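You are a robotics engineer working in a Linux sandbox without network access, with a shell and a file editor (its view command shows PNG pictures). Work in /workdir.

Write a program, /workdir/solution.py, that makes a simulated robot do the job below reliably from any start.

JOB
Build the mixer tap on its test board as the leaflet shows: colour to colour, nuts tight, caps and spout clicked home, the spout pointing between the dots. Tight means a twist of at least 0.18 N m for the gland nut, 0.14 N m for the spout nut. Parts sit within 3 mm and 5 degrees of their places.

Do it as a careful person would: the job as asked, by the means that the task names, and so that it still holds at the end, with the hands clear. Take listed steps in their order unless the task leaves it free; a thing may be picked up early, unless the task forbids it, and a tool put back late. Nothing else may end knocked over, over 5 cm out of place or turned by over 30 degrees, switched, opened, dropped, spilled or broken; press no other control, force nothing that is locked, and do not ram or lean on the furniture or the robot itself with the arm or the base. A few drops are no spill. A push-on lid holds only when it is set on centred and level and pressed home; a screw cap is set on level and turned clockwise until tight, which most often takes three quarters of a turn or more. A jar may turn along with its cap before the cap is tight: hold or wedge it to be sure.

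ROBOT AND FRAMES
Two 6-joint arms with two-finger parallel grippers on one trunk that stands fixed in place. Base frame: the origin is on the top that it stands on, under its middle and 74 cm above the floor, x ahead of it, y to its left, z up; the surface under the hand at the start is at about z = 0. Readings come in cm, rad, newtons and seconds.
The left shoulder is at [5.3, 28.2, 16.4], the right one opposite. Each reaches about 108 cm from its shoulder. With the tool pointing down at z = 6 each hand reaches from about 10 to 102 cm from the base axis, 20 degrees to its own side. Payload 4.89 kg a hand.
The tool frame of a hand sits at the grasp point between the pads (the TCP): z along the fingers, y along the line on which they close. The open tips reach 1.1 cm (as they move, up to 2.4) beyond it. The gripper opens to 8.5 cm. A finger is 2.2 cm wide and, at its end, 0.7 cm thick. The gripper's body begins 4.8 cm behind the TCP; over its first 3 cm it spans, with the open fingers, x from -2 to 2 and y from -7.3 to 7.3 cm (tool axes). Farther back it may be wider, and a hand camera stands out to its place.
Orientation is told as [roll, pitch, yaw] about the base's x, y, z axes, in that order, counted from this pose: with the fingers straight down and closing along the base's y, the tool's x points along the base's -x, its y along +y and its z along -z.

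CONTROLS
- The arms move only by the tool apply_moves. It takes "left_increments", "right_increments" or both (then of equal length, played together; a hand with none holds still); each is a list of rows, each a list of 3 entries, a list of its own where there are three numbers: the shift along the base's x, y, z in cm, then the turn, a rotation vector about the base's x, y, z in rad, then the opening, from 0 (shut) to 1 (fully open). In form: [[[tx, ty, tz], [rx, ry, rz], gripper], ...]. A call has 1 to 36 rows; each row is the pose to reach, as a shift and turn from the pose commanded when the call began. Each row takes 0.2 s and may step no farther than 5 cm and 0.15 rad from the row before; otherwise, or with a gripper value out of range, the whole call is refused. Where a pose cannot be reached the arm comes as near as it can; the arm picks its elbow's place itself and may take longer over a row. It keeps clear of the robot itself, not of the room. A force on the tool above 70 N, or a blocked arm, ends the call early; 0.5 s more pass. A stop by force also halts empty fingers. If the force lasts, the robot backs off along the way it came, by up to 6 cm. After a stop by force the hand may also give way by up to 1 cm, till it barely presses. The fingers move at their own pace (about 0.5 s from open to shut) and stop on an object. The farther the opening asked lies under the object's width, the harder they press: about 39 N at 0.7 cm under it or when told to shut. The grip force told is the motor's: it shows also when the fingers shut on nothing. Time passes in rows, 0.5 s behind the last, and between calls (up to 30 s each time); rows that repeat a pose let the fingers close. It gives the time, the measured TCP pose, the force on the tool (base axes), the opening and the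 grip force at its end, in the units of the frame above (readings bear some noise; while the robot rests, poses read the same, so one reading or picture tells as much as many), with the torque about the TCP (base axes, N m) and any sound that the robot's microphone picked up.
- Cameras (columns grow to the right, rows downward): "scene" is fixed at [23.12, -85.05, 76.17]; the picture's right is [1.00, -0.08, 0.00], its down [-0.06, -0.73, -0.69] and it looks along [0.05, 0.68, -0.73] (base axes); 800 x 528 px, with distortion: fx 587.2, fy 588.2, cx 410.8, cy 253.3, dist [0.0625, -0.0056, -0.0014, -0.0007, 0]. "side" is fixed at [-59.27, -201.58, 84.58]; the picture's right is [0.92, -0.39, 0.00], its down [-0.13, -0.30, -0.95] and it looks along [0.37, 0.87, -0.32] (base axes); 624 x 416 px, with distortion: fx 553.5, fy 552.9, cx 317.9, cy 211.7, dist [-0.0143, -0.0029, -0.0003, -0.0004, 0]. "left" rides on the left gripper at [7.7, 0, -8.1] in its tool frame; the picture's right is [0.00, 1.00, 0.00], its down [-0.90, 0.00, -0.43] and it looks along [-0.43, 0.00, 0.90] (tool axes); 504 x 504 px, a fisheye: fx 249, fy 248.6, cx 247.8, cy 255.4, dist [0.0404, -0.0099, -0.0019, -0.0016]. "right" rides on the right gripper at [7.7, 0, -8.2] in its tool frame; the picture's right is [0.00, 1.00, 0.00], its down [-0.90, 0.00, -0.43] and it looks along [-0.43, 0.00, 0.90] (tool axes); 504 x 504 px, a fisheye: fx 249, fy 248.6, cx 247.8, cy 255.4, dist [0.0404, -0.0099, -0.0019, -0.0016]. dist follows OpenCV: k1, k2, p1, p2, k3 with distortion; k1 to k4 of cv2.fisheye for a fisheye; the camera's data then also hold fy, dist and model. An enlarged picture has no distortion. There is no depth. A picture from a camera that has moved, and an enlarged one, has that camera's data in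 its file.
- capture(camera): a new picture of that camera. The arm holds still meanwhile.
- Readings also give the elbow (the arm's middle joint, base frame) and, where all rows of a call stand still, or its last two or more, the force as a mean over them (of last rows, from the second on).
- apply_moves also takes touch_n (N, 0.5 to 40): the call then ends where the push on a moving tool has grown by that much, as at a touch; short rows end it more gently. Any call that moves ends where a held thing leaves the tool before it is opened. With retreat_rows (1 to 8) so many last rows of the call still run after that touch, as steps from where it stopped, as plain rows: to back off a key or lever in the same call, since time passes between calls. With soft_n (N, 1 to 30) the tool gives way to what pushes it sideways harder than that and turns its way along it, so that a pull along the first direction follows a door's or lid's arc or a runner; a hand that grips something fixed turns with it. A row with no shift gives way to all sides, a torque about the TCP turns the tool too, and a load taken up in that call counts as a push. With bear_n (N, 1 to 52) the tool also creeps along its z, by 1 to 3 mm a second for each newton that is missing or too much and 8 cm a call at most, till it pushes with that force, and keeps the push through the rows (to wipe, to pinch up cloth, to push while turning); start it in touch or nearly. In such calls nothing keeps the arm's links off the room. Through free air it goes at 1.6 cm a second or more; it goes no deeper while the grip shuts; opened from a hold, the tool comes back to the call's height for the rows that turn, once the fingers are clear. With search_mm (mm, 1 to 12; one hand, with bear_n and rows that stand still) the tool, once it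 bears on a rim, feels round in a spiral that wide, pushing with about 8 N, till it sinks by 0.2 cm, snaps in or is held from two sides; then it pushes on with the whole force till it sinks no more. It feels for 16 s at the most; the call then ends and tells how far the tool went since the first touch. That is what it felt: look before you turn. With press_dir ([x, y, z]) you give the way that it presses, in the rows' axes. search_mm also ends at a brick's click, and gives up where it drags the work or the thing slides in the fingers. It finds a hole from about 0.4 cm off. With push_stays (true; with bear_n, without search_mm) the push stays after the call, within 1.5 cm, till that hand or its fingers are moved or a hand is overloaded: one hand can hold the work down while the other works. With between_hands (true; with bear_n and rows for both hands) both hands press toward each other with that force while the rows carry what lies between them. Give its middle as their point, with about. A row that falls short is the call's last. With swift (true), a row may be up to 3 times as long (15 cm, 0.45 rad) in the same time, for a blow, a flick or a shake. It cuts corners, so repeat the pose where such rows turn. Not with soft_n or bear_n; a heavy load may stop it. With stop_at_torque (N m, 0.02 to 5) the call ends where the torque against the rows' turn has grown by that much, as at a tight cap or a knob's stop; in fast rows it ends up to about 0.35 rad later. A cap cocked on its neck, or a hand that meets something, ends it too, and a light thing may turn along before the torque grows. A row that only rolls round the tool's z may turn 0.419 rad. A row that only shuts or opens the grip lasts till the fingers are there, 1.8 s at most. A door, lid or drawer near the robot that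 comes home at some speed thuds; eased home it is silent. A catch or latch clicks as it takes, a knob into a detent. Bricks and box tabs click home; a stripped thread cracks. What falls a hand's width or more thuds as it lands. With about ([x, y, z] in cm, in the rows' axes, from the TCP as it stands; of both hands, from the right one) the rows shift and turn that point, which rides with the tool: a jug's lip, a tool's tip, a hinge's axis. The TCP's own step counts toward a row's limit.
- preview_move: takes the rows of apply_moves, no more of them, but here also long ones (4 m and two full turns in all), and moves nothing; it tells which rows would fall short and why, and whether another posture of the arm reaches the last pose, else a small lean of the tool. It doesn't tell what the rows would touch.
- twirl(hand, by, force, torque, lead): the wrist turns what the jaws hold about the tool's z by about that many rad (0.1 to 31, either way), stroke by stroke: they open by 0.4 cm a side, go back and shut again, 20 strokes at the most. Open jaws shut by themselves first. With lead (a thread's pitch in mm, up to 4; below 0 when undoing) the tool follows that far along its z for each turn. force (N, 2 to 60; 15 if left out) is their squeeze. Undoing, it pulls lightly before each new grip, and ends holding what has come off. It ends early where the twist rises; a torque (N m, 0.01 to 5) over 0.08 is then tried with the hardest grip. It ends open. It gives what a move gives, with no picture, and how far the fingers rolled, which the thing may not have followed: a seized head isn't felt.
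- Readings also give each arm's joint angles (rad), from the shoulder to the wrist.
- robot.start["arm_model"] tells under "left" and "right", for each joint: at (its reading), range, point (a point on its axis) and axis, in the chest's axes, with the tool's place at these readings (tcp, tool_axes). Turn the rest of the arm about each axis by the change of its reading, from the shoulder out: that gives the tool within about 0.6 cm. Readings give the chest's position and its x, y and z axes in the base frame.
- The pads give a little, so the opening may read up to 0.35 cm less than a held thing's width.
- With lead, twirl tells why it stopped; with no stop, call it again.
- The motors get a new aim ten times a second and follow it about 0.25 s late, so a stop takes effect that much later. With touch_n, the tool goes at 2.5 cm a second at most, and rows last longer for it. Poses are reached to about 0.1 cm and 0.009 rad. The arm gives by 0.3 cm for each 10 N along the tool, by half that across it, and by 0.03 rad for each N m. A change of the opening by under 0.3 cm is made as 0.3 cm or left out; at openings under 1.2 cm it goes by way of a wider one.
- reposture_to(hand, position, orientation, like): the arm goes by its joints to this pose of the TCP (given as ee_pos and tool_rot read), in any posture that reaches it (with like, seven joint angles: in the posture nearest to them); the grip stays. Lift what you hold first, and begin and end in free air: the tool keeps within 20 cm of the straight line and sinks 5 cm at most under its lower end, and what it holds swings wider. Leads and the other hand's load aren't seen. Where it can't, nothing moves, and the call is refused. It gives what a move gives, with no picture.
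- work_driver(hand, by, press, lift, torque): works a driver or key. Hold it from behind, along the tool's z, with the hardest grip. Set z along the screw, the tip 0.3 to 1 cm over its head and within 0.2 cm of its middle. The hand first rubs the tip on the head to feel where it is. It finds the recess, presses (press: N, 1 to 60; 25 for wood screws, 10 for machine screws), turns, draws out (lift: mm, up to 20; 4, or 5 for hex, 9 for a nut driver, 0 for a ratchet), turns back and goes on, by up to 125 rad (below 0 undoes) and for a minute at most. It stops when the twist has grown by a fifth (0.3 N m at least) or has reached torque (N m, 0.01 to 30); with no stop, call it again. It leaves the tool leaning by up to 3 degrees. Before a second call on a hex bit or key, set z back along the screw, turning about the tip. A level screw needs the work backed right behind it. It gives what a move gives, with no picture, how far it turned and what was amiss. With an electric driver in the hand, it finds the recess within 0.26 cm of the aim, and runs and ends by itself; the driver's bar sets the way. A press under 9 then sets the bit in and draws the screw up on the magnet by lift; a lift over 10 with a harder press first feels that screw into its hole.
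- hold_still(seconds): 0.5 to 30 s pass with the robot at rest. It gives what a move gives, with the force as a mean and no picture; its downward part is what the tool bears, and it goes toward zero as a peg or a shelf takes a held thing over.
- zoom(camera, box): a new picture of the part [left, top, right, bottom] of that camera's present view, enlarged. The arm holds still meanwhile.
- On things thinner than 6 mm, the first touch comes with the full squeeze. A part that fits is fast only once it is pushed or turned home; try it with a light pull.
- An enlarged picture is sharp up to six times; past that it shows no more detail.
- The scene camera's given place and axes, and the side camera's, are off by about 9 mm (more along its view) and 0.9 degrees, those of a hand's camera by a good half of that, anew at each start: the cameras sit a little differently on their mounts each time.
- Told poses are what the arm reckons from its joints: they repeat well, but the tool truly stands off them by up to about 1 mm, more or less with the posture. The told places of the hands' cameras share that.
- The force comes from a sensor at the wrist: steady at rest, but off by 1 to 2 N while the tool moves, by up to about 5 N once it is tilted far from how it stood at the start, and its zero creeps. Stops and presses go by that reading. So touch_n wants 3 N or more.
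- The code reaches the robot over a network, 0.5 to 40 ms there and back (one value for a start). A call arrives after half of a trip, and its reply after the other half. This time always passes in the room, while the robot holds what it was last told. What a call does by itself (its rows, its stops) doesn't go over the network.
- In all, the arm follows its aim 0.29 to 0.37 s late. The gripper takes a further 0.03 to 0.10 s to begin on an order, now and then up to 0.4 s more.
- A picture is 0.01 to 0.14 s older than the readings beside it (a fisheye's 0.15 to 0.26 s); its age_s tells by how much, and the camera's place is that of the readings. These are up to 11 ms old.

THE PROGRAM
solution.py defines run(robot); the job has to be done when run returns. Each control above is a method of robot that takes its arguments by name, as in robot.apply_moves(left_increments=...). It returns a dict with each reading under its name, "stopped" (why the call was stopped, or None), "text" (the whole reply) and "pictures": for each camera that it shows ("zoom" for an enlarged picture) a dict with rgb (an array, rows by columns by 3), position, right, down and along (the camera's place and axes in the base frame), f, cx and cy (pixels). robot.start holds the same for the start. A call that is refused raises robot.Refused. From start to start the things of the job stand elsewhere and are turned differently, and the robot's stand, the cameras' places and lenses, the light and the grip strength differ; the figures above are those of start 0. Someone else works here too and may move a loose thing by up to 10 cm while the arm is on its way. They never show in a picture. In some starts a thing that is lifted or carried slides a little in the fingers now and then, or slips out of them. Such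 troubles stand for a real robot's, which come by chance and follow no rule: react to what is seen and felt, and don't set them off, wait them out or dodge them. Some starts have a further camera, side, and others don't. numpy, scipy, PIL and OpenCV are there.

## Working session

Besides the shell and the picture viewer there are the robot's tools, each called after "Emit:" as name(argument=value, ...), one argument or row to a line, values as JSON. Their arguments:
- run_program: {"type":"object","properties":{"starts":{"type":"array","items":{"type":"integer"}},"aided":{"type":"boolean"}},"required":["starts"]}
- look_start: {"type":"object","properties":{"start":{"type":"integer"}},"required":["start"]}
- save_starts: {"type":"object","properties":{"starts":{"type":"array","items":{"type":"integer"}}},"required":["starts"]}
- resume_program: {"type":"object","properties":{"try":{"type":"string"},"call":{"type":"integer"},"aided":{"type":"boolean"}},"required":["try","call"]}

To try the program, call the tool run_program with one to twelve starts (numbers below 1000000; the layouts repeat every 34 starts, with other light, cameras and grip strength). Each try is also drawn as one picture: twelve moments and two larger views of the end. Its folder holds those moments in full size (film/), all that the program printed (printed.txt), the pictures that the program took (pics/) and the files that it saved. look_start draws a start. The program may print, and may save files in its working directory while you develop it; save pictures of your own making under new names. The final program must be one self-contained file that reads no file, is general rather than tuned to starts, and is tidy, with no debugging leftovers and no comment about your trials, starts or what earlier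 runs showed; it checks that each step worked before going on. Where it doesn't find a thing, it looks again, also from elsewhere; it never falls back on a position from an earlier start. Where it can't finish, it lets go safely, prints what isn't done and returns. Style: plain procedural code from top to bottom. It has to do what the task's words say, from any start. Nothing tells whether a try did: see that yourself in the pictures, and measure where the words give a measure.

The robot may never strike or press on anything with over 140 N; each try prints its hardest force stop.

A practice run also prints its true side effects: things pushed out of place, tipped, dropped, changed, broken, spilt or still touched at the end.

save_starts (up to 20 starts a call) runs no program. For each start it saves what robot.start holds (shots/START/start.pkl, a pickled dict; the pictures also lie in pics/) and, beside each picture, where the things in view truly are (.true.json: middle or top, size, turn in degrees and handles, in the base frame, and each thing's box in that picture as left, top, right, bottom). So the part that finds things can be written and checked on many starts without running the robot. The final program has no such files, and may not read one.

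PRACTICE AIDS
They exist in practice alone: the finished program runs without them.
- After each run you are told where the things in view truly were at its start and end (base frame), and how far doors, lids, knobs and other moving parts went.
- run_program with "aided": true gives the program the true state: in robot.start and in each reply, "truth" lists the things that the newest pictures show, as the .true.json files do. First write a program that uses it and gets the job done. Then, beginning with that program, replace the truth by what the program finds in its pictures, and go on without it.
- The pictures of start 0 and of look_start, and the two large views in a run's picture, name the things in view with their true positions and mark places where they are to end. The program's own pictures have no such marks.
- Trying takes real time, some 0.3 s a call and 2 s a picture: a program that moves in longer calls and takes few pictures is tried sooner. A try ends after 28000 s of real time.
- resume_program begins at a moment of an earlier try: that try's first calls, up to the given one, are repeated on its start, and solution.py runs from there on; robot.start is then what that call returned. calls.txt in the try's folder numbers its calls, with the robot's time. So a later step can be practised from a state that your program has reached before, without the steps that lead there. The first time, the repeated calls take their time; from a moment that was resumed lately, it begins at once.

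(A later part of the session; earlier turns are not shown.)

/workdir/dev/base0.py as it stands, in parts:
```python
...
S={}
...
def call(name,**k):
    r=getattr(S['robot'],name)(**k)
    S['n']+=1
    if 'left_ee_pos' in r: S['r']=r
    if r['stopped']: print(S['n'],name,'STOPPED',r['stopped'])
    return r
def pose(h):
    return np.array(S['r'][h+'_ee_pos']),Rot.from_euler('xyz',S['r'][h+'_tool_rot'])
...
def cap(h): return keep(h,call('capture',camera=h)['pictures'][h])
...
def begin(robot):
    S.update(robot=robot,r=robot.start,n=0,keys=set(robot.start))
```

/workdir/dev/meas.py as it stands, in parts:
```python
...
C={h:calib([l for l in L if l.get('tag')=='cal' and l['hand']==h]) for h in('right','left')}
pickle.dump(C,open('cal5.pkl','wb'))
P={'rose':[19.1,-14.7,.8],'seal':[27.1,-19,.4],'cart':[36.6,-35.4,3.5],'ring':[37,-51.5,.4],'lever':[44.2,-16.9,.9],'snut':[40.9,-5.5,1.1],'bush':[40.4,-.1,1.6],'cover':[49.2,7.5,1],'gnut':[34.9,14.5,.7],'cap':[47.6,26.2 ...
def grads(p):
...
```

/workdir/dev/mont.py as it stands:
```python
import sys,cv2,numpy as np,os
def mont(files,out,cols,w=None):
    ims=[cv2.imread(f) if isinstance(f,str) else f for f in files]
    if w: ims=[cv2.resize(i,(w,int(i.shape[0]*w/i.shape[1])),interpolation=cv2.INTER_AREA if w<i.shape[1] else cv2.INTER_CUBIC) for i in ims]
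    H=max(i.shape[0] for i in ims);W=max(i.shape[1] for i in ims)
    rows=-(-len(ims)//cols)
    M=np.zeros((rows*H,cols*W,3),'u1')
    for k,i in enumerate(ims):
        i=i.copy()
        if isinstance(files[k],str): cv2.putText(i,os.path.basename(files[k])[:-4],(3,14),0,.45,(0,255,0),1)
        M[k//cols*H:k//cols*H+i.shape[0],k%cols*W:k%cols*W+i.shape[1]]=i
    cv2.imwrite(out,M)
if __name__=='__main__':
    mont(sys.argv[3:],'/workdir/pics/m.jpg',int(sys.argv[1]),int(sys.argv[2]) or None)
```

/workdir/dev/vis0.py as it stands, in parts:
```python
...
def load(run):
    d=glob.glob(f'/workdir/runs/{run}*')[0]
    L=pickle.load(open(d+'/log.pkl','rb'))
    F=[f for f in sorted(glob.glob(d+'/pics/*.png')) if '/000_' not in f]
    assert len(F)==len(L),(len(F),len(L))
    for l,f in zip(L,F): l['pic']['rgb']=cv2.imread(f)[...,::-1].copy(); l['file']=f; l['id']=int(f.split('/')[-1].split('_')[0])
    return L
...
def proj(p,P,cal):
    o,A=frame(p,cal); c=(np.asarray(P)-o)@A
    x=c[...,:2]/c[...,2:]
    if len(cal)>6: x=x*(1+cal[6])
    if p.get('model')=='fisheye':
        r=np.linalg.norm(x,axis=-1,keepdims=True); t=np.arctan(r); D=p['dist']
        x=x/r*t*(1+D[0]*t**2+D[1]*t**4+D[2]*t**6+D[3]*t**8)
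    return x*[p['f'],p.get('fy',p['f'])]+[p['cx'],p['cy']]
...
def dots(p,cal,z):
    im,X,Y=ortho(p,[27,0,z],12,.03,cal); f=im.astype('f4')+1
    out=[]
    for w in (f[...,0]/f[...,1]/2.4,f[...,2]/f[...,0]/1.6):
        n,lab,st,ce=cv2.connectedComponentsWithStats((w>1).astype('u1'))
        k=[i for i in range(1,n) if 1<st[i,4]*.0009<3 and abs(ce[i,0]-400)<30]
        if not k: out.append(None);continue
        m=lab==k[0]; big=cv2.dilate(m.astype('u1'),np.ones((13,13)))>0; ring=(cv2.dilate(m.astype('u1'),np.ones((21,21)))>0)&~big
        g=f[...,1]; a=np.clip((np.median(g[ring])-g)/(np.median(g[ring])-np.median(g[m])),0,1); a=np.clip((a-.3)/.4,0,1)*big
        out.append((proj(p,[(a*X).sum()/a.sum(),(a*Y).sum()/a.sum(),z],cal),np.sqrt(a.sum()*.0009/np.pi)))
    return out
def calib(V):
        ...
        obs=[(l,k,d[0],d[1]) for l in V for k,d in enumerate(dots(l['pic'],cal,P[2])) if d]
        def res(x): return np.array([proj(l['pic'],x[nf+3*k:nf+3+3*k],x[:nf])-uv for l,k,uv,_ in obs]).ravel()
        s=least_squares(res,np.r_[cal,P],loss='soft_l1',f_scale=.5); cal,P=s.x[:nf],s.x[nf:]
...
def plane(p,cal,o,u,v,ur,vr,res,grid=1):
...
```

View /workdir/pics/m.jpg

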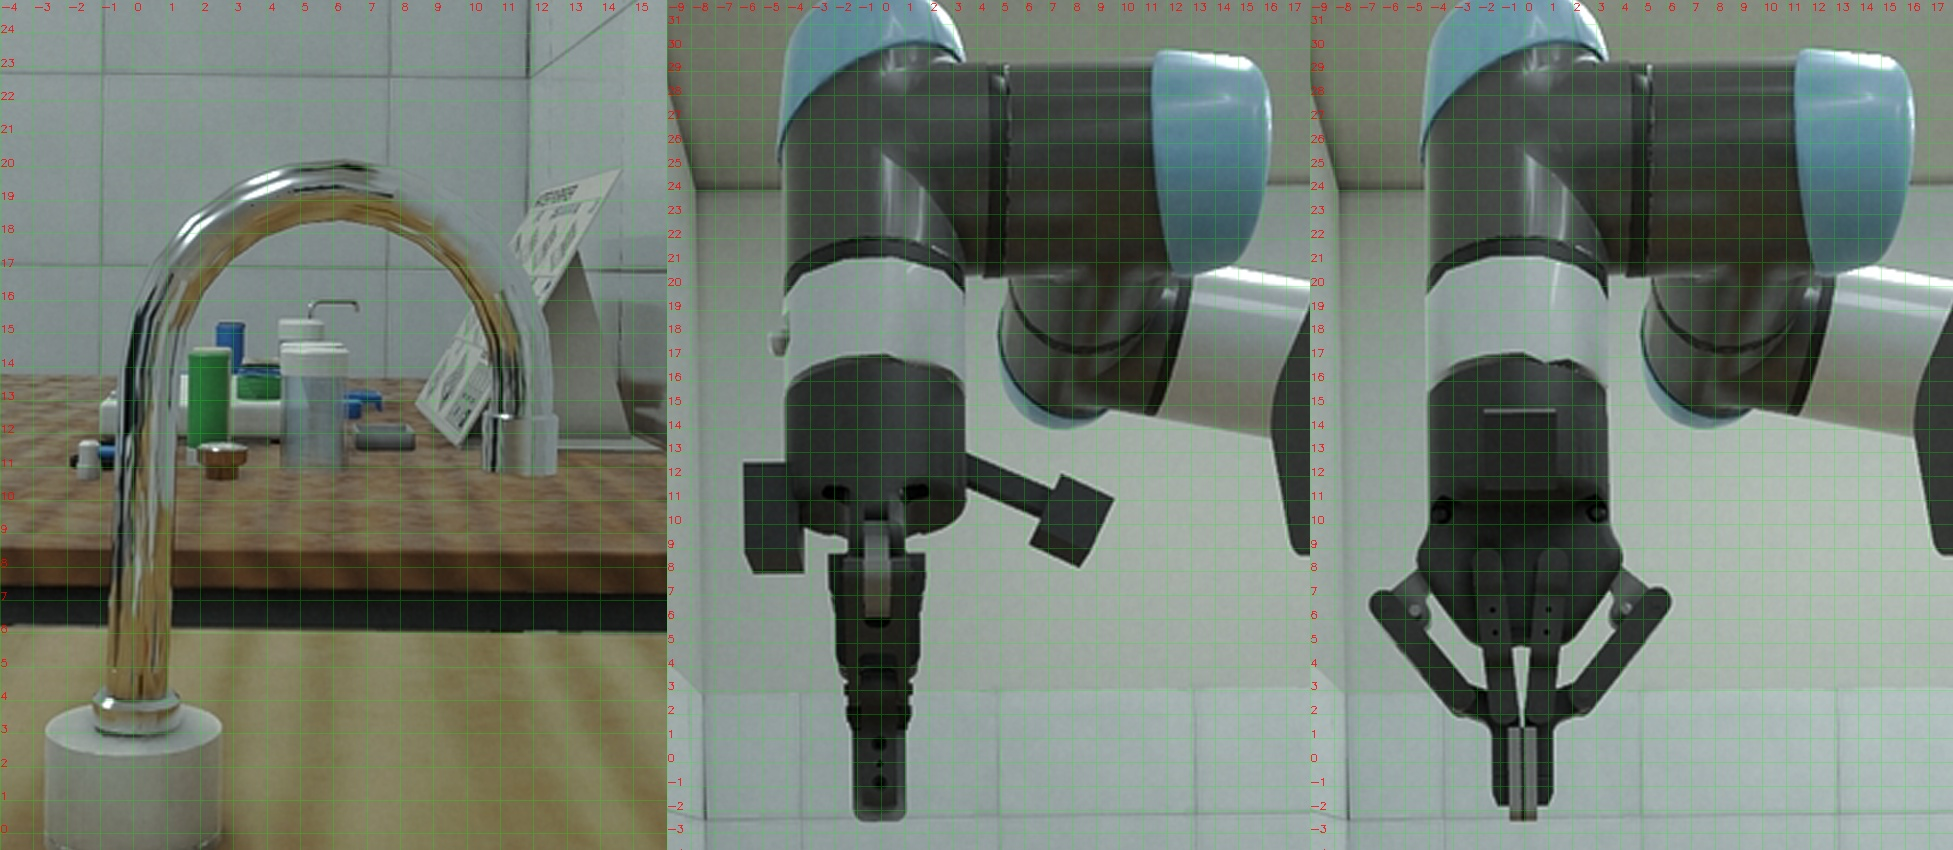

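```bash
cd /workdir/dev && sed -i 's#f\[...,0\]/f\[...,1\]/2.4#f[...,0]/f[...,1]/1.9#' vis0.py && python - <<'E'
s=open('vis0.py').read()
s=s.replace("def res(x): return np.array([proj(l['pic'],x[nf+3*k:nf+3+3*k],x[:nf])-uv for l,k,uv,_ in obs]).ravel()","def res(x): return np.r_[np.array([proj(l['pic'],x[nf+3*k:nf+3+3*k],x[:nf])-uv for l,k,uv,_ in obs]).ravel(),(x[8]-1.81)*5,(x[11]-1.81)*5]")
open('vis0.py','w').write(s)
E
sed -i "s/'snut':\[40.9,-5.5,1.1\]/'snut':[41.26,-5.83,1.1]/" meas.py; python meas.py; python m2.py; cat > m3.py <<'E'
from vis0 import *
from mont import mont
L=load('005'); I={l['id']:l['pic'] for l in L}; C=pickle.load(open('cal5.pkl','rb')); R=C['right'];Lc=C['left']
c,s=np.cos(np.radians(-33)),np.sin(np.radians(-33))
a=plane(I[6],R,[30,0,1.8],[0,-1,0],[1,0,0],(-17,17),(-8,8),.025)
b=plane(I[158],R,[18.35,13.4,0],[-s,c,0],[0,0,1],(-3,3),(-1.5,8),.015)
d=plane(I[237],Lc,[12.05,17.5,6.2],[c,s,0],[-s,c,0],(-10,10),(-4,4),.015)
e=plane(I[161],R,[36.05,44.55,0],[1,0,0],[0,0,1],(-3,3),(-1,7),.015)
mont([a,b,d,e],'../pics/m.jpg',2)
E
python m3.py
```

```text
16 [-0.0023, -0.1103, -0.0867, -0.0057, -0.0016, -0.0067] [27.015  7.537  1.807 27.016 -7.507  1.808] 15.044455014547585 0.23277305782659027
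16 [0.0301, 0.0578, -0.2679, 0.0069, 0.0094, 0.0076] [27.064  7.486  1.8   27.023 -7.536  1.75 ] 15.022317951924423 0.2367532114372402
rose [ 19.129 -14.769   1.304   1.519] (r1.30 z1.51 0.70) (r2.80 z0.91 0.49) (r1.80 z1.54 0.48) (r1.60 z1.81 0.23) (r1.32 z0.10 0.21) (r1.42 z1.81 0.19) (r1.50 z1.24 0.17) (r2.62 z0.43 0.17) (r0.92 z0.76 0.16) (r2.80 z0.04 0.16)
seal [ 27.071 -19.053   1.21    0.72 ] (r1.20 z0.73 0.50) (r0.75 z0.67 0.36) (r1.22 z0.04 0.34) (r0.82 z0.79 0.31) (r1.40 z0.43 0.26) (r0.97 z1.06 0.26) (r0.57 z0.34 0.23) (r0.80 z-0.02 0.22) (r1.00 z0.34 0.16) (r0.40 z0.04 0.13)
cart [ 36.6   -35.292   0.324   6.838] (r0.32 z6.85 0.44) (r0.40 z6.97 0.35) (r0.62 z4.21 0.35) (r0.40 z6.73 0.31) (r1.07 z2.98 0.29) (r1.10 z2.71 0.26) (r0.70 z4.12 0.26) (r0.60 z4.45 0.19) (r1.02 z3.16 0.19) (r0.65 z4.54 0.18)
ring [ 36.946 -51.502   1.249   0.663] (r1.57 z0.70 0.55) (r1.25 z0.67 0.54) (r1.30 z0.79 0.39) (r1.62 z0.13 0.33) (r1.40 z0.97 0.32) (r1.25 z0.07 0.31) (r1.42 z0.40 0.30) (r1.77 z0.43 0.29) (r1.50 z0.52 0.27) (r1.07 z0.31 0.26)
lever [ 44.199 -16.864   0.47    1.635] (r0.47 z1.63 0.60) (r1.10 z1.69 0.50) (r0.55 z1.75 0.47) (r0.80 z1.15 0.23) (r1.10 z-0.02 0.19) (r0.87 z1.27 0.18) (r0.92 z1.36 0.17) (r1.30 z0.40 0.15) (r0.72 z1.00 0.15) (r0.35 z0.31 0.14)
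snut [41.339 -5.96   0.96   1.863] (r0.97 z1.84 0.62) (r1.02 z1.99 0.54) (r1.97 z1.99 0.51) (r2.12 z1.75 0.26) (r0.75 z1.48 0.20) (r1.50 z0.28 0.20) (r2.00 z0.01 0.18) (r1.37 z0.46 0.17) (r2.00 z1.45 0.16) (r2.07 z0.19 0.15)
bush [40.418 -0.094  0.945  3.034] (r0.95 z3.04 0.59) (r1.17 z3.13 0.47) (r1.00 z3.16 0.44) (r1.07 z2.86 0.38) (r1.07 z3.31 0.38) (r1.12 z2.98 0.34) (r1.17 z-0.08 0.18) (r0.20 z1.27 0.15)
cover [49.218  7.461  0.771  1.97 ] (r0.77 z1.96 0.70) (r1.30 z1.96 0.53) (r2.30 z0.97 0.48) (r0.80 z1.00 0.35) (r0.50 z1.48 0.27) (r2.22 z0.73 0.25) (r1.07 z1.51 0.21) (r2.30 z0.01 0.20) (r2.00 z0.19 0.16) (r2.45 z0.43 0.15)
gnut [34.915 14.529  0.785  1.251] (r0.77 z1.27 0.55) (r0.85 z1.36 0.49) (r1.87 z1.39 0.45) (r0.67 z1.03 0.36) (r0.77 z0.85 0.29) (r0.50 z0.73 0.14) (r0.55 z1.21 0.14) (r0.70 z1.60 0.14) (r0.47 z1.30 0.14) (r1.30 z0.04 0.14)
cap [47.644 26.238  0.954  0.876] (r0.95 z0.88 0.53) (r0.75 z1.09 0.28) (r0.95 z-0.02 0.23) (r1.20 z0.49 0.21)
union [31.514 -7.488  0.478  6.323] (r0.47 z6.31 0.65) (r0.60 z6.31 0.45) (r1.25 z4.87 0.42) (r0.70 z6.10 0.37) (r1.15 z5.02 0.35) (r0.55 z6.13 0.35) (r0.38 z6.04 0.26) (r1.25 z1.78 0.25) (r0.65 z5.98 0.25) (r0.42 z6.61 0.17)
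body [12.072 17.507  1.288  5.965] (r1.30 z5.95 0.47) (r1.50 z6.16 0.45) (r1.40 z6.40 0.41) (r1.65 z5.74 0.39) (r1.85 z5.44 0.38) (r1.92 z5.20 0.36) (r1.20 z5.62 0.35) (r1.75 z5.02 0.32) (r1.62 z4.54 0.30) (r1.45 z4.99 0.25)
bodyend [18.388 13.383  1.18   5.988] (r1.17 z5.98 0.55) (r1.30 z6.31 0.40) (r1.87 z5.44 0.39) (r1.95 z5.29 0.38) (r1.42 z6.13 0.38) (r1.52 z5.47 0.35) (r1.52 z4.78 0.33) (r1.02 z5.68 0.32) (r1.57 z5.71 0.29) (r1.35 z5.11 0.27)
stand [36.029 44.555  3.066]
leaf [ 56.647 -24.046   0.509] [55.851 17.728  0.619] [69.875 18.326 26.9  ]
```

View /workdir/pics/m.jpg

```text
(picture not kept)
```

```bash
cd /workdir && cat dev/base0.py > solution.py; cat >> solution.py <<'E'
def run(robot):
    begin(robot)
    np.set_printoptions(suppress=True)
    h='right'
    aim=pose(h)[0]
    def st(d,tag='',n=None,pic=False,hold=0):
        nonlocal aim
        d=np.array(d,float); n=n or max(1,int(np.ceil(np.linalg.norm(d)/4)))
        call('apply_moves',right_increments=[[(d*min(i,n)/n).tolist(),[0,0,0],.5] for i in range(1,n+1+hold)])
        aim=aim+d
        s=f"{tag} {d} {(pose(h)[0]-aim).round(2)} {S['r']['right_tool_rot']} {S['r']['right_ft_force']}"
        if pic:
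            call('hold_still',seconds=.5)
            p=cap(h); s+=f" | {(pose(h)[0]-aim).round(2)} {S['r']['right_tool_rot']} cam {(p['position']-aim).round(2)} {p['along']} {p['right']}"
        print(s)
    st([-25,15,-15],pic=True); st([0,0,-5],pic=True); st([0,0,0],pic=True)
    for i in range(8): st([.03,0,0])
    for i in range(8): st([-.03,0,0])
    for i in range(5): st([0,.05,0])
    for i in range(5): st([0,-.05,0])
    for i in range(4): st([0,0,-.5],n=4)
    for d in ([5,0,0],[-5,0,0],[0,5,0],[0,-5,0],[0,0,5],[0,0,-5])*2: st(d,pic=True)
    for d in ([5,0,0],[-5,0,0],[0,5,0],[0,-5,0],[0,0,5],[0,0,-5]): st(d,n=8,hold=3,pic=True)
E
```

```text
(no output)
```

Emit:
run_program(
  starts=[0],
)

```text
start 0: the program ran to its end; ended at 86 s after 93 calls; force stops 0; side effects: none; picture: runs/006_start0/film.png
truly, at the start (base frame, cm): mixer body middle [12.0, 17.5, 3.1], turned -33.0 degrees; wall rose middle [17.7, -0.1, 0.8], turned -94.0 degrees; union seal middle [14.7, -34.5, 0.4], turned 27.0 degrees; red cartridge middle [36.6, -35.4, 3.5], turned -131.0 degrees; valve cover middle [53.6, 35.4, 1.0], turned 21.0 degrees; cross lever middle [44.2, -16.9, 0.9], turned -37.0 degrees; wall rose middle [19.1, -14.7, 0.8], turned -113.0 degrees; union seal middle [27.1, -19.0, 0.4], turned 171.0 degrees; blue cartridge middle [20.5, -36.6, 3.5], turned 2.0 degrees; valve cover middle [49.2, 7.5, 1.0], turned -40.0 degrees; cross lever middle [49.6, -30.8, 0.9], turned 83.0 degrees; spout bush middle [40.4, -0.1, 1.6], turned -106.0 degrees; spout ring middle [37.0, -51.5, 0.4], turned 130.0 degrees; gland nut middle [34.9, 14.5, 0.7], turned -84.0 degrees; red index cap middle [47.6, 26.2, 0.6], turned 12.0 degrees; gland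 nut middle [39.6, 32.3, 0.7], turned 68.0 degrees
truly, at the end (base frame, cm): mixer body middle [12.0, 17.5, 3.1], turned -33.0 degrees; wall rose middle [17.7, -0.1, 0.8], turned -94.0 degrees; union seal middle [14.7, -34.5, 0.4], turned 27.0 degrees; red cartridge middle [36.6, -35.4, 3.5], turned -131.0 degrees; valve cover middle [53.6, 35.4, 1.0], turned 21.0 degrees; cross lever middle [44.2, -16.9, 0.9], turned -37.0 degrees; wall rose middle [19.1, -14.7, 0.8], turned -113.0 degrees; union seal middle [27.1, -19.0, 0.4], turned 171.0 degrees; blue cartridge middle [20.5, -36.6, 3.5], turned 2.0 degrees; valve cover middle [49.2, 7.5, 1.0], turned -40.0 degrees; cross lever middle [49.6, -30.8, 0.9], turned 83.0 degrees; spout bush middle [40.4, -0.1, 1.6], turned -106.0 degrees; spout ring middle [37.0, -51.5, 0.4], turned 130.0 degrees; gland nut middle [34.9, 14.5, 0.7], turned -84.0 degrees; red index cap middle [47.6, 26.2, 0.6], turned 12.0 degrees; gland nut middle [39.6, 32.3, 0.7], turned 68.0 degrees
. 0. 5.] [ 0.01 -0.04  0.05] [0.0, -0.002, 0.0] [0.3, -0.4, -0.5] | [ 0.   -0.04  0.  ] [0.0, 0.0, 0.0] cam [-7.77 -0.04  8.11] [ 0.4306  0.0004 -0.9025] [0.0001 1.     0.0006]
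 [ 0.  0. -5.] [ 0.03 -0.01 -0.02] [0.0, 0.0, 0.0] [0.3, -0.1, 0.7] | [ 0.02 -0.02 -0.01] [0.0, 0.0, 0.0] cam [-7.76 -0.02  8.11] [ 0.4305  0.0007 -0.9026] [0.0004 1.     0.001 ]
 [5. 0. 0.] [-0.02 -0.08 -0.01] [0.0, 0.002, 0.0] [0.2, -0.1, 0.6] | [-0.04 -0.09 -0.01] [0.0, 0.0, 0.0] cam [-7.81 -0.1   8.11] [ 0.4307  0.0009 -0.9025] [-0.0003  1.      0.0008]
 [-5.  0.  0.] [ 0.01 -0.01  0.02] [0.0, -0.002, 0.0] [0.1, -0.1, 0.1] | [ 0.02 -0.01  0.  ] [0.0, 0.0, 0.0] cam [-7.75 -0.02  8.13] [ 0.4305  0.0005 -0.9026] [0.0004 1.     0.0007]
 [0. 5. 0.] [ 0.02 -0.02 -0.03] [-0.002, 0.0, 0.0] [0.2, 0.2, 0.2] | [ 0.02 -0.04 -0.02] [0.0, 0.0, 0.0] cam [-7.74 -0.03  8.11] [ 0.4305  0.0005 -0.9026] [0.0003 1.     0.0007]
 [ 0. -5.  0.] [-0.04 -0.05 -0.01] [0.004, 0.0, 0.0] [-0.4, -0.5, 0.5] | [-0.04 -0.04 -0.01] [0.0, 0.0, 0.0] cam [-7.8  -0.02  8.11] [ 0.4305  0.0005 -0.9026] [0.0003 1.     0.0006]
 [0. 0. 5.] [-0.03 -0.06  0.05] [0.0, -0.002, 0.0] [0.3, -0.6, 0.1] | [-0.03 -0.06  0.03] [0.0, 0.0, 0.0] cam [-7.81 -0.05  8.12] [ 0.4305  0.     -0.9025] [0.0005 1.     0.0003]
 [ 0.  0. -5.] [ 0.   -0.03  0.02] [0.0, 0.0, 0.0] [0.4, -0.2, 0.6] | [-0.01 -0.04  0.02] [0.0, 0.0, 0.0] cam [-7.78 -0.05  8.15] [ 0.4308  0.0004 -0.9025] [0.0001 1.     0.0005]
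 [5. 0. 0.] [-0.04 -0.02 -0.03] [0.0, 0.0, 0.0] [0.1, 0.0, 0.4] | [-0.04 -0.02 -0.02] [0.0, 0.0, 0.0] cam [-7.81 -0.01  8.12] [ 0.4305  0.0003 -0.9026] [0.0005 1.     0.0006]
 [-5.  0.  0.] [-0.01 -0.04 -0.02] [0.0, 0.0, 0.0] [0.6, -0.2, 0.2] | [-0.01 -0.04 -0.03] [0.0, 0.0, 0.0] cam [-7.79 -0.06  8.11] [ 0.4306  0.0006 -0.9025] [0.0004 1.     0.0008]
 [0. 5. 0.] [-0.07 -0.07 -0.04] [0.0, 0.0, 0.0] [0.0, -0.7, 0.3] | [-0.07 -0.07 -0.04] [0.0, 0.0, 0.0] cam [-7.81 -0.06  8.07] [ 0.4309  0.0006 -0.9024] [0.0004 1.     0.0009]
 [ 0. -5.  0.] [-0.03 -0.04  0.  ] [0.0, 0.0, 0.0] [0.2, 0.1, 0.5] | [-0.03 -0.04  0.  ] [0.0, 0.0, 0.0] cam [-7.81 -0.01  8.11] [ 0.4308  0.0004 -0.9025] [0.0005 1.     0.0006]
 [0. 0. 5.] [-0.02 -0.03  0.04] [0.0, 0.0, 0.0] [0.3, -0.4, 0.2] | [-0.02 -0.03  0.03] [0.0, 0.0, 0.0] cam [-7.8  -0.04  8.15] [ 0.4307  0.0005 -0.9025] [0.0004 1.     0.0007]
 [ 0.  0. -5.] [-0.04 -0.06  0.  ] [0.0, 0.0, 0.0] [0.3, -0.4, 0.9] | [-0.04 -0.06  0.  ] [0.0, 0.0, 0.0] cam [-7.81 -0.07  8.11] [ 0.4307  0.0003 -0.9025] [0.0004 1.     0.0005]
```

```bash
cd /workdir && cat runs/006*/printed.txt | tr -s ' '
```

```text
 [-25. 15. -15.] [-0.06 -0.04 -0.02] [-0.002, -0.002, 0.0] [0.4, -0.3, 0.3] | [-0.04 -0.07 0. ] [0.0, 0.0, 0.0] cam [-7.79 -0.04 8.09] [ 0.4306 0.0006 -0.9025] [0.0003 1. 0.0008]
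 [ 0. 0. -5.] [ 0.02 -0.03 0.03] [0.0, 0.0, 0.0] [0.2, -0.3, 0.3] | [ 0.01 -0.04 0.03] [0.0, 0.0, 0.0] cam [-7.76 -0.06 8.13] [ 0.4304 0.0005 -0.9026] [0.0002 1. 0.0007]
 [0. 0. 0.] [ 0. -0.04 0.02] [0.0, 0.0, 0.0] [0.3, -0.4, 0.5] | [ 0.01 -0.04 0.02] [0.0, 0.0, 0.0] cam [-7.76 -0.06 8.13] [ 0.4304 0.0005 -0.9026] [0.0002 1. 0.0006]
 [0.03 0. 0. ] [-0.02 -0.04 0.02] [0.0, 0.0, 0.0] [0.3, 0.0, 0.7]
 [0.03 0. 0. ] [-0.05 -0.04 0.02] [0.0, 0.0, 0.0] [0.3, -0.1, 0.5]
 [0.03 0. 0. ] [ 0.01 -0.05 -0.01] [0.0, 0.0, 0.0] [0.0, -0.2, 0.4]
 [0.03 0. 0. ] [-0.03 -0.04 -0.01] [0.0, 0.0, 0.0] [0.1, -0.1, 0.4]
 [0.03 0. 0. ] [-0.06 -0.04 -0.01] [0.0, 0.0, 0.0] [0.0, -0.2, 0.3]
 [0.03 0. 0. ] [-0.01 -0.06 -0.01] [0.0, 0.0, 0.0] [0.2, 0.0, 0.1]
 [0.03 0. 0. ] [-0.04 -0.06 -0.01] [0.0, 0.0, 0.0] [-0.1, 0.0, 0.2]
 [0.03 0. 0. ] [-0.07 -0.06 -0.01] [0.0, 0.0, 0.0] [0.3, -0.2, 0.4]
 [-0.03 0. 0. ] [-0.04 -0.06 -0.01] [0.0, 0.0, 0.0] [0.1, 0.1, 0.5]
 [-0.03 0. 0. ] [-0.01 -0.06 -0.01] [0.0, 0.0, 0.0] [-0.1, -0.1, 0.4]
 [-0.03 0. 0. ] [ 0.02 -0.06 -0.01] [0.0, 0.0, 0.0] [0.1, -0.1, 0.7]
 [-0.03 0. 0. ] [-0.05 -0.05 -0.01] [0.0, 0.0, 0.0] [0.0, 0.2, 0.3]
 [-0.03 0. 0. ] [-0.02 -0.05 -0.02] [0.0, 0.0, 0.0] [0.1, 0.0, 0.5]
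 [-0.03 0. 0. ] [ 0.01 -0.05 -0.02] [0.0, 0.0, 0.0] [-0.1, 0.0, 0.2]
 [-0.03 0. 0. ] [-0.05 -0.03 0. ] [0.0, 0.0, 0.0] [0.2, 0.3, 0.4]
 [-0.03 0. 0. ] [ 0. -0.04 -0.01] [0.0, 0.0, 0.0] [0.2, 0.2, 0.3]
 [0. 0.05 0. ] [ 0. -0.09 -0.01] [0.0, 0.0, 0.0] [0.4, 0.3, 0.3]
 [0. 0.05 0. ] [ 0.01 -0.06 -0.03] [0.0, 0.0, 0.0] [-0.2, 0.2, 0.3]
 [0. 0.05 0. ] [ 0.01 -0.11 -0.03] [0.0, 0.0, 0.0] [0.1, 0.2, 0.6]
 [0. 0.05 0. ] [ 0.03 -0.02 -0.02] [0.0, 0.0, 0.0] [0.2, 0.0, 0.3]
 [0. 0.05 0. ] [ 0.03 -0.07 -0.01] [0.0, 0.0, 0.0] [0.3, 0.0, 0.3]
 [ 0. -0.05 0. ] [ 0.03 -0.02 -0.01] [0.0, 0.0, 0.0] [0.0, -0.1, 0.2]
 [ 0. -0.05 0. ] [ 0.03 0.03 -0.01] [0.0, 0.0, 0.0] [-0.2, 0.0, 0.5]
 [ 0. -0.05 0. ] [ 0.01 -0.05 -0.01] [0.0, 0.0, 0.0] [0.1, -0.1, 0.0]
 [ 0. -0.05 0. ] [ 0.01 0. -0.02] [0.0, 0.0, 0.0] [0.0, 0.1, 0.3]
 [ 0. -0.05 0. ] [ 0.01 -0.06 -0.02] [0.0, 0.0, 0.0] [0.2, -0.2, 0.1]
 [ 0. 0. -0.5] [ 0. -0.07 0.04] [0.0, 0.0, 0.0] [0.3, -0.1, 0.1]
 [ 0. 0. -0.5] [ 0.02 -0.04 0.02] [0.0, 0.0, 0.0] [0.3, 0.3, 0.8]
 [ 0. 0. -0.5] [ 0.01 -0.07 -0.03] [0.0, 0.0, 0.0] [0.1, -0.3, 0.4]
 [ 0. 0. -0.5] [ 0.03 -0.04 -0.03] [0.0, 0.0, 0.0] [0.2, -0.2, 0.7]
 [5. 0. 0.] [ 0.02 -0.02 -0.02] [0.0, 0.002, 0.0] [0.0, -0.2, 0.3] | [-0.01 -0.02 -0.03] [0.0, 0.0, 0.0] cam [-7.79 -0.03 8.09] [ 0.4304 0.0003 -0.9026] [0.0003 1. 0.0005]
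 [-5. 0. 0.] [-0.01 -0.05 -0.01] [0.0, -0.002, 0.0] [0.2, -0.4, 0.3] | [-0.02 -0.05 -0.03] [0.0, 0.0, 0.0] cam [-7.79 -0.01 8.11] [ 0.4308 0.0002 -0.9024] [0.0008 1. 0.0005]
 [0. 5. 0.] [-0.01 -0.04 0.01] [-0.002, 0.0, 0.0] [0.3, -0.4, -0.1] | [-0.01 -0.07 0.01] [0.0, 0.0, 0.0] cam [-7.78 -0.07 8.12] [ 0.4305 0.0002 -0.9026] [0.0004 1. 0.0004]
 [ 0. -5. 0.] [ 0.02 -0.06 -0.01] [0.004, 0.0, 0.0] [0.2, 0.5, 0.4] | [ 0.01 -0.04 -0.03] [0.0, 0.0, 0.0] cam [-7.77 -0.02 8.09] [ 0.4308 0.0004 -0.9025] [0.0002 1. 0.0005]
 [0. 0. 5.] [ 0.01 -0.04 0.05] [0.0, -0.002, 0.0] [0.3, -0.4, -0.5] | [ 0. -0.04 0. ] [0.0, 0.0, 0.0] cam [-7.77 -0.04 8.11] [ 0.4306 0.0004 -0.9025] [0.0001 1. 0.0006]
 [ 0. 0. -5.] [ 0.03 -0.01 -0.02] [0.0, 0.0, 0.0] [0.3, -0.1, 0.7] | [ 0.02 -0.02 -0.01] [0.0, 0.0, 0.0] cam [-7.76 -0.02 8.11] [ 0.4305 0.0007 -0.9026] [0.0004 1. 0.001 ]
 [5. 0. 0.] [-0.02 -0.08 -0.01] [0.0, 0.002, 0.0] [0.2, -0.1, 0.6] | [-0.04 -0.09 -0.01] [0.0, 0.0, 0.0] cam [-7.81 -0.1 8.11] [ 0.4307 0.0009 -0.9025] [-0.0003 1. 0.0008]
 [-5. 0. 0.] [ 0.01 -0.01 0.02] [0.0, -0.002, 0.0] [0.1, -0.1, 0.1] | [ 0.02 -0.01 0. ] [0.0, 0.0, 0.0] cam [-7.75 -0.02 8.13] [ 0.4305 0.0005 -0.9026] [0.0004 1. 0.0007]
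 [0. 5. 0.] [ 0.02 -0.02 -0.03] [-0.002, 0.0, 0.0] [0.2, 0.2, 0.2] | [ 0.02 -0.04 -0.02] [0.0, 0.0, 0.0] cam [-7.74 -0.03 8.11] [ 0.4305 0.0005 -0.9026] [0.0003 1. 0.0007]
 [ 0. -5. 0.] [-0.04 -0.05 -0.01] [0.004, 0.0, 0.0] [-0.4, -0.5, 0.5] | [-0.04 -0.04 -0.01] [0.0, 0.0, 0.0] cam [-7.8 -0.02 8.11] [ 0.4305 0.0005 -0.9026] [0.0003 1. 0.0006]
 [0. 0. 5.] [-0.03 -0.06 0.05] [0.0, -0.002, 0.0] [0.3, -0.6, 0.1] | [-0.03 -0.06 0.03] [0.0, 0.0, 0.0] cam [-7.81 -0.05 8.12] [ 0.4305 0. -0.9025] [0.0005 1. 0.0003]
 [ 0. 0. -5.] [ 0. -0.03 0.02] [0.0, 0.0, 0.0] [0.4, -0.2, 0.6] | [-0.01 -0.04 0.02] [0.0, 0.0, 0.0] cam [-7.78 -0.05 8.15] [ 0.4308 0.0004 -0.9025] [0.0001 1. 0.0005]
 [5. 0. 0.] [-0.04 -0.02 -0.03] [0.0, 0.0, 0.0] [0.1, 0.0, 0.4] | [-0.04 -0.02 -0.02] [0.0, 0.0, 0.0] cam [-7.81 -0.01 8.12] [ 0.4305 0.0003 -0.9026] [0.0005 1. 0.0006]
 [-5. 0. 0.] [-0.01 -0.04 -0.02] [0.0, 0.0, 0.0] [0.6, -0.2, 0.2] | [-0.01 -0.04 -0.03] [0.0, 0.0, 0.0] cam [-7.79 -0.06 8.11] [ 0.4306 0.0006 -0.9025] [0.0004 1. 0.0008]
 [0. 5. 0.] [-0.07 -0.07 -0.04] [0.0, 0.0, 0.0] [0.0, -0.7, 0.3] | [-0.07 -0.07 -0.04] [0.0, 0.0, 0.0] cam [-7.81 -0.06 8.07] [ 0.4309 0.0006 -0.9024] [0.0004 1. 0.0009]
 [ 0. -5. 0.] [-0.03 -0.04 0. ] [0.0, 0.0, 0.0] [0.2, 0.1, 0.5] | [-0.03 -0.04 0. ] [0.0, 0.0, 0.0] cam [-7.81 -0.01 8.11] [ 0.4308 0.0004 -0.9025] [0.0005 1. 0.0006]
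 [0. 0. 5.] [-0.02 -0.03 0.04] [0.0, 0.0, 0.0] [0.3, -0.4, 0.2] | [-0.02 -0.03 0.03] [0.0, 0.0, 0.0] cam [-7.8 -0.04 8.15] [ 0.4307 0.0005 -0.9025] [0.0004 1. 0.0007]
 [ 0. 0. -5.] [-0.04 -0.06 0. ] [0.0, 0.0, 0.0] [0.3, -0.4, 0.9] | [-0.04 -0.06 0. ] [0.0, 0.0, 0.0] cam [-7.81 -0.07 8.11] [ 0.4307 0.0003 -0.9025] [0.0004 1. 0.0005]
```

```bash
cd /workdir && cat > dev/sv.py <<'E'
import pickle
import cv2
import numpy as np
from scipy.spatial.transform import Rotation
S={}
LOG=[]
SIDE={'left':1,'right':-1}
UP=np.array([0,0,1.])
DOWN=np.diag([-1.,1,-1])
def turn(v): return Rotation.from_rotvec(v).as_matrix()
def rotvec(R): return Rotation.from_matrix(R).as_rotvec()
def wrap(a): return (a+np.pi)%(2*np.pi)-np.pi
def tool_axes(yaw,lean=0,roll=0): return turn([0,0,yaw])@turn([0,lean,0])@turn([roll,0,0])@DOWN
def act(name,**k):
    r=getattr(S['robot'],name)(**k)
    if 'left_ee_pos' in r: S['r']=r
    return r
def told(h): return np.array(S['r'][h+'_ee_pos']),Rotation.from_euler('xyz',S['r'][h+'_tool_rot']).as_matrix()
def base(h): return np.array([6,42*SIDE[h],16.4])
def rows(h,poses,g):
    p0,R0=S['aim'][h]
    return [[(p-p0).tolist(),rotvec(R@R0.T).tolist(),g] for p,R in poses]
def follow(h,poses,g=0):
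    poses=poses+poses[-1:]*2
    for i in range(0,len(poses),20):
        part=poses[i:i+20]
        r=act('apply_moves',**{h+'_increments':rows(h,part,g)})
        S['aim'][h]=part[-1]
        ex={k:v for k,v in r.items() if 'reach' in k or 'short' in k}
        if r['stopped'] or ex or np.linalg.norm(told(h)[0]-part[-1][0])>.3:
            print(h,'TROUBLE',part[-1][0],told(h)[0],r['stopped'],ex); S['aim'][h]=told(h); return False
    return True
def polar(h,p):
    d=p-base(h); r=np.hypot(d[0],d[1])
    return np.array([r,wrap(np.arctan2(d[1],d[0])+SIDE[h]*np.arcsin(min(1,13.4/r))),p[2]])
def unpolar(h,c):
    a=c[1]-SIDE[h]*np.arcsin(min(1,13.4/c[0]))
    return np.array([base(h)[0]+c[0]*np.cos(a),base(h)[1]+c[0]*np.sin(a),c[2]])
def swing(h,p,rel=0):
    p0,R0=S['aim'][h]; a,b=polar(h,p0),polar(h,np.array(p,float))
    r0=wrap(np.arctan2(-R0[1,0],-R0[0,0])-a[1])
    n=int(max(np.linalg.norm((b-a)*[1,max(a[0],b[0])*1.3,1])/4,abs(b[1]+rel-a[1]-r0)/.13))+1
    P=[(unpolar(h,a+(b-a)*t),tool_axes(a[1]+r0+(b[1]+rel-a[1]-r0)*t)) for t in np.arange(1,n+1)/n]
    return follow(h,P)
def shot(h,P,half,tag):
    p,R=S['aim'][h]; c0,A0=S['mount'][h]; L=S['lens'][h]
    c=(np.array(P)+half*np.array([[1,0,0],[-1,0,0],[0,1,0],[0,-1,0]])@R.T-p-R@c0)@(R@A0)
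    rr=np.hypot(c[:,0],c[:,1]); th=np.arctan2(rr,c[:,2]); td=th*(1+L['dist'][0]*th**2+L['dist'][1]*th**4)
    uv=c[:,:2]*(td/rr)[:,None]*L['f']+[L['cx'],L['cy']]
    box=np.clip(np.r_[uv.min(0),uv.max(0)],0,504).round().astype(int).tolist()
    q=act('zoom',camera=h,box=box)['pictures']['zoom']
    LOG.append(dict(hand=h,tag=tag,aim=S['aim'][h],at=P,pic={k:v for k,v in q.items() if k!='rgb'},r={k:v for k,v in S['r'].items() if k not in('pictures',)}))
    return q
def park(h): swing(h,unpolar(h,[44,SIDE[h]*2.4,36]))
def run(robot):
    S.update(robot=robot,r=robot.start,aim={},mount={},lens={})
    for h in SIDE:
        S['aim'][h]=p,R=told(h); q=robot.start['pictures'][h]
        S['mount'][h]=(R.T@(q['position']-p),R.T@np.array([q['right'],q['down'],q['along']]).T); S['lens'][h]=q
    for h in SIDE:
        p=S['aim'][h][0]; swing(h,[p[0],p[1],38],wrap(-polar(h,p)[1]))
    park('left')
    for h in('right','left'):
        s=SIDE[h]
        for x,y in [(42,0),(22,-18*s),(46,36*s),(28,68*s)]:
            swing(h,[x,y,38])
            p,R=S['aim'][h]; o=p+R@S['mount'][h][0]; o[2]=1
            for dx in(-11,11):
                for dy in(-12,12):
                    shot(h,o+R@[dx,dy,0],14,'survey')
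        park(h)
    pickle.dump(LOG,open('log.pkl','wb'))
E
cp dev/sv.py solution.py
```

```text
(no output)
```

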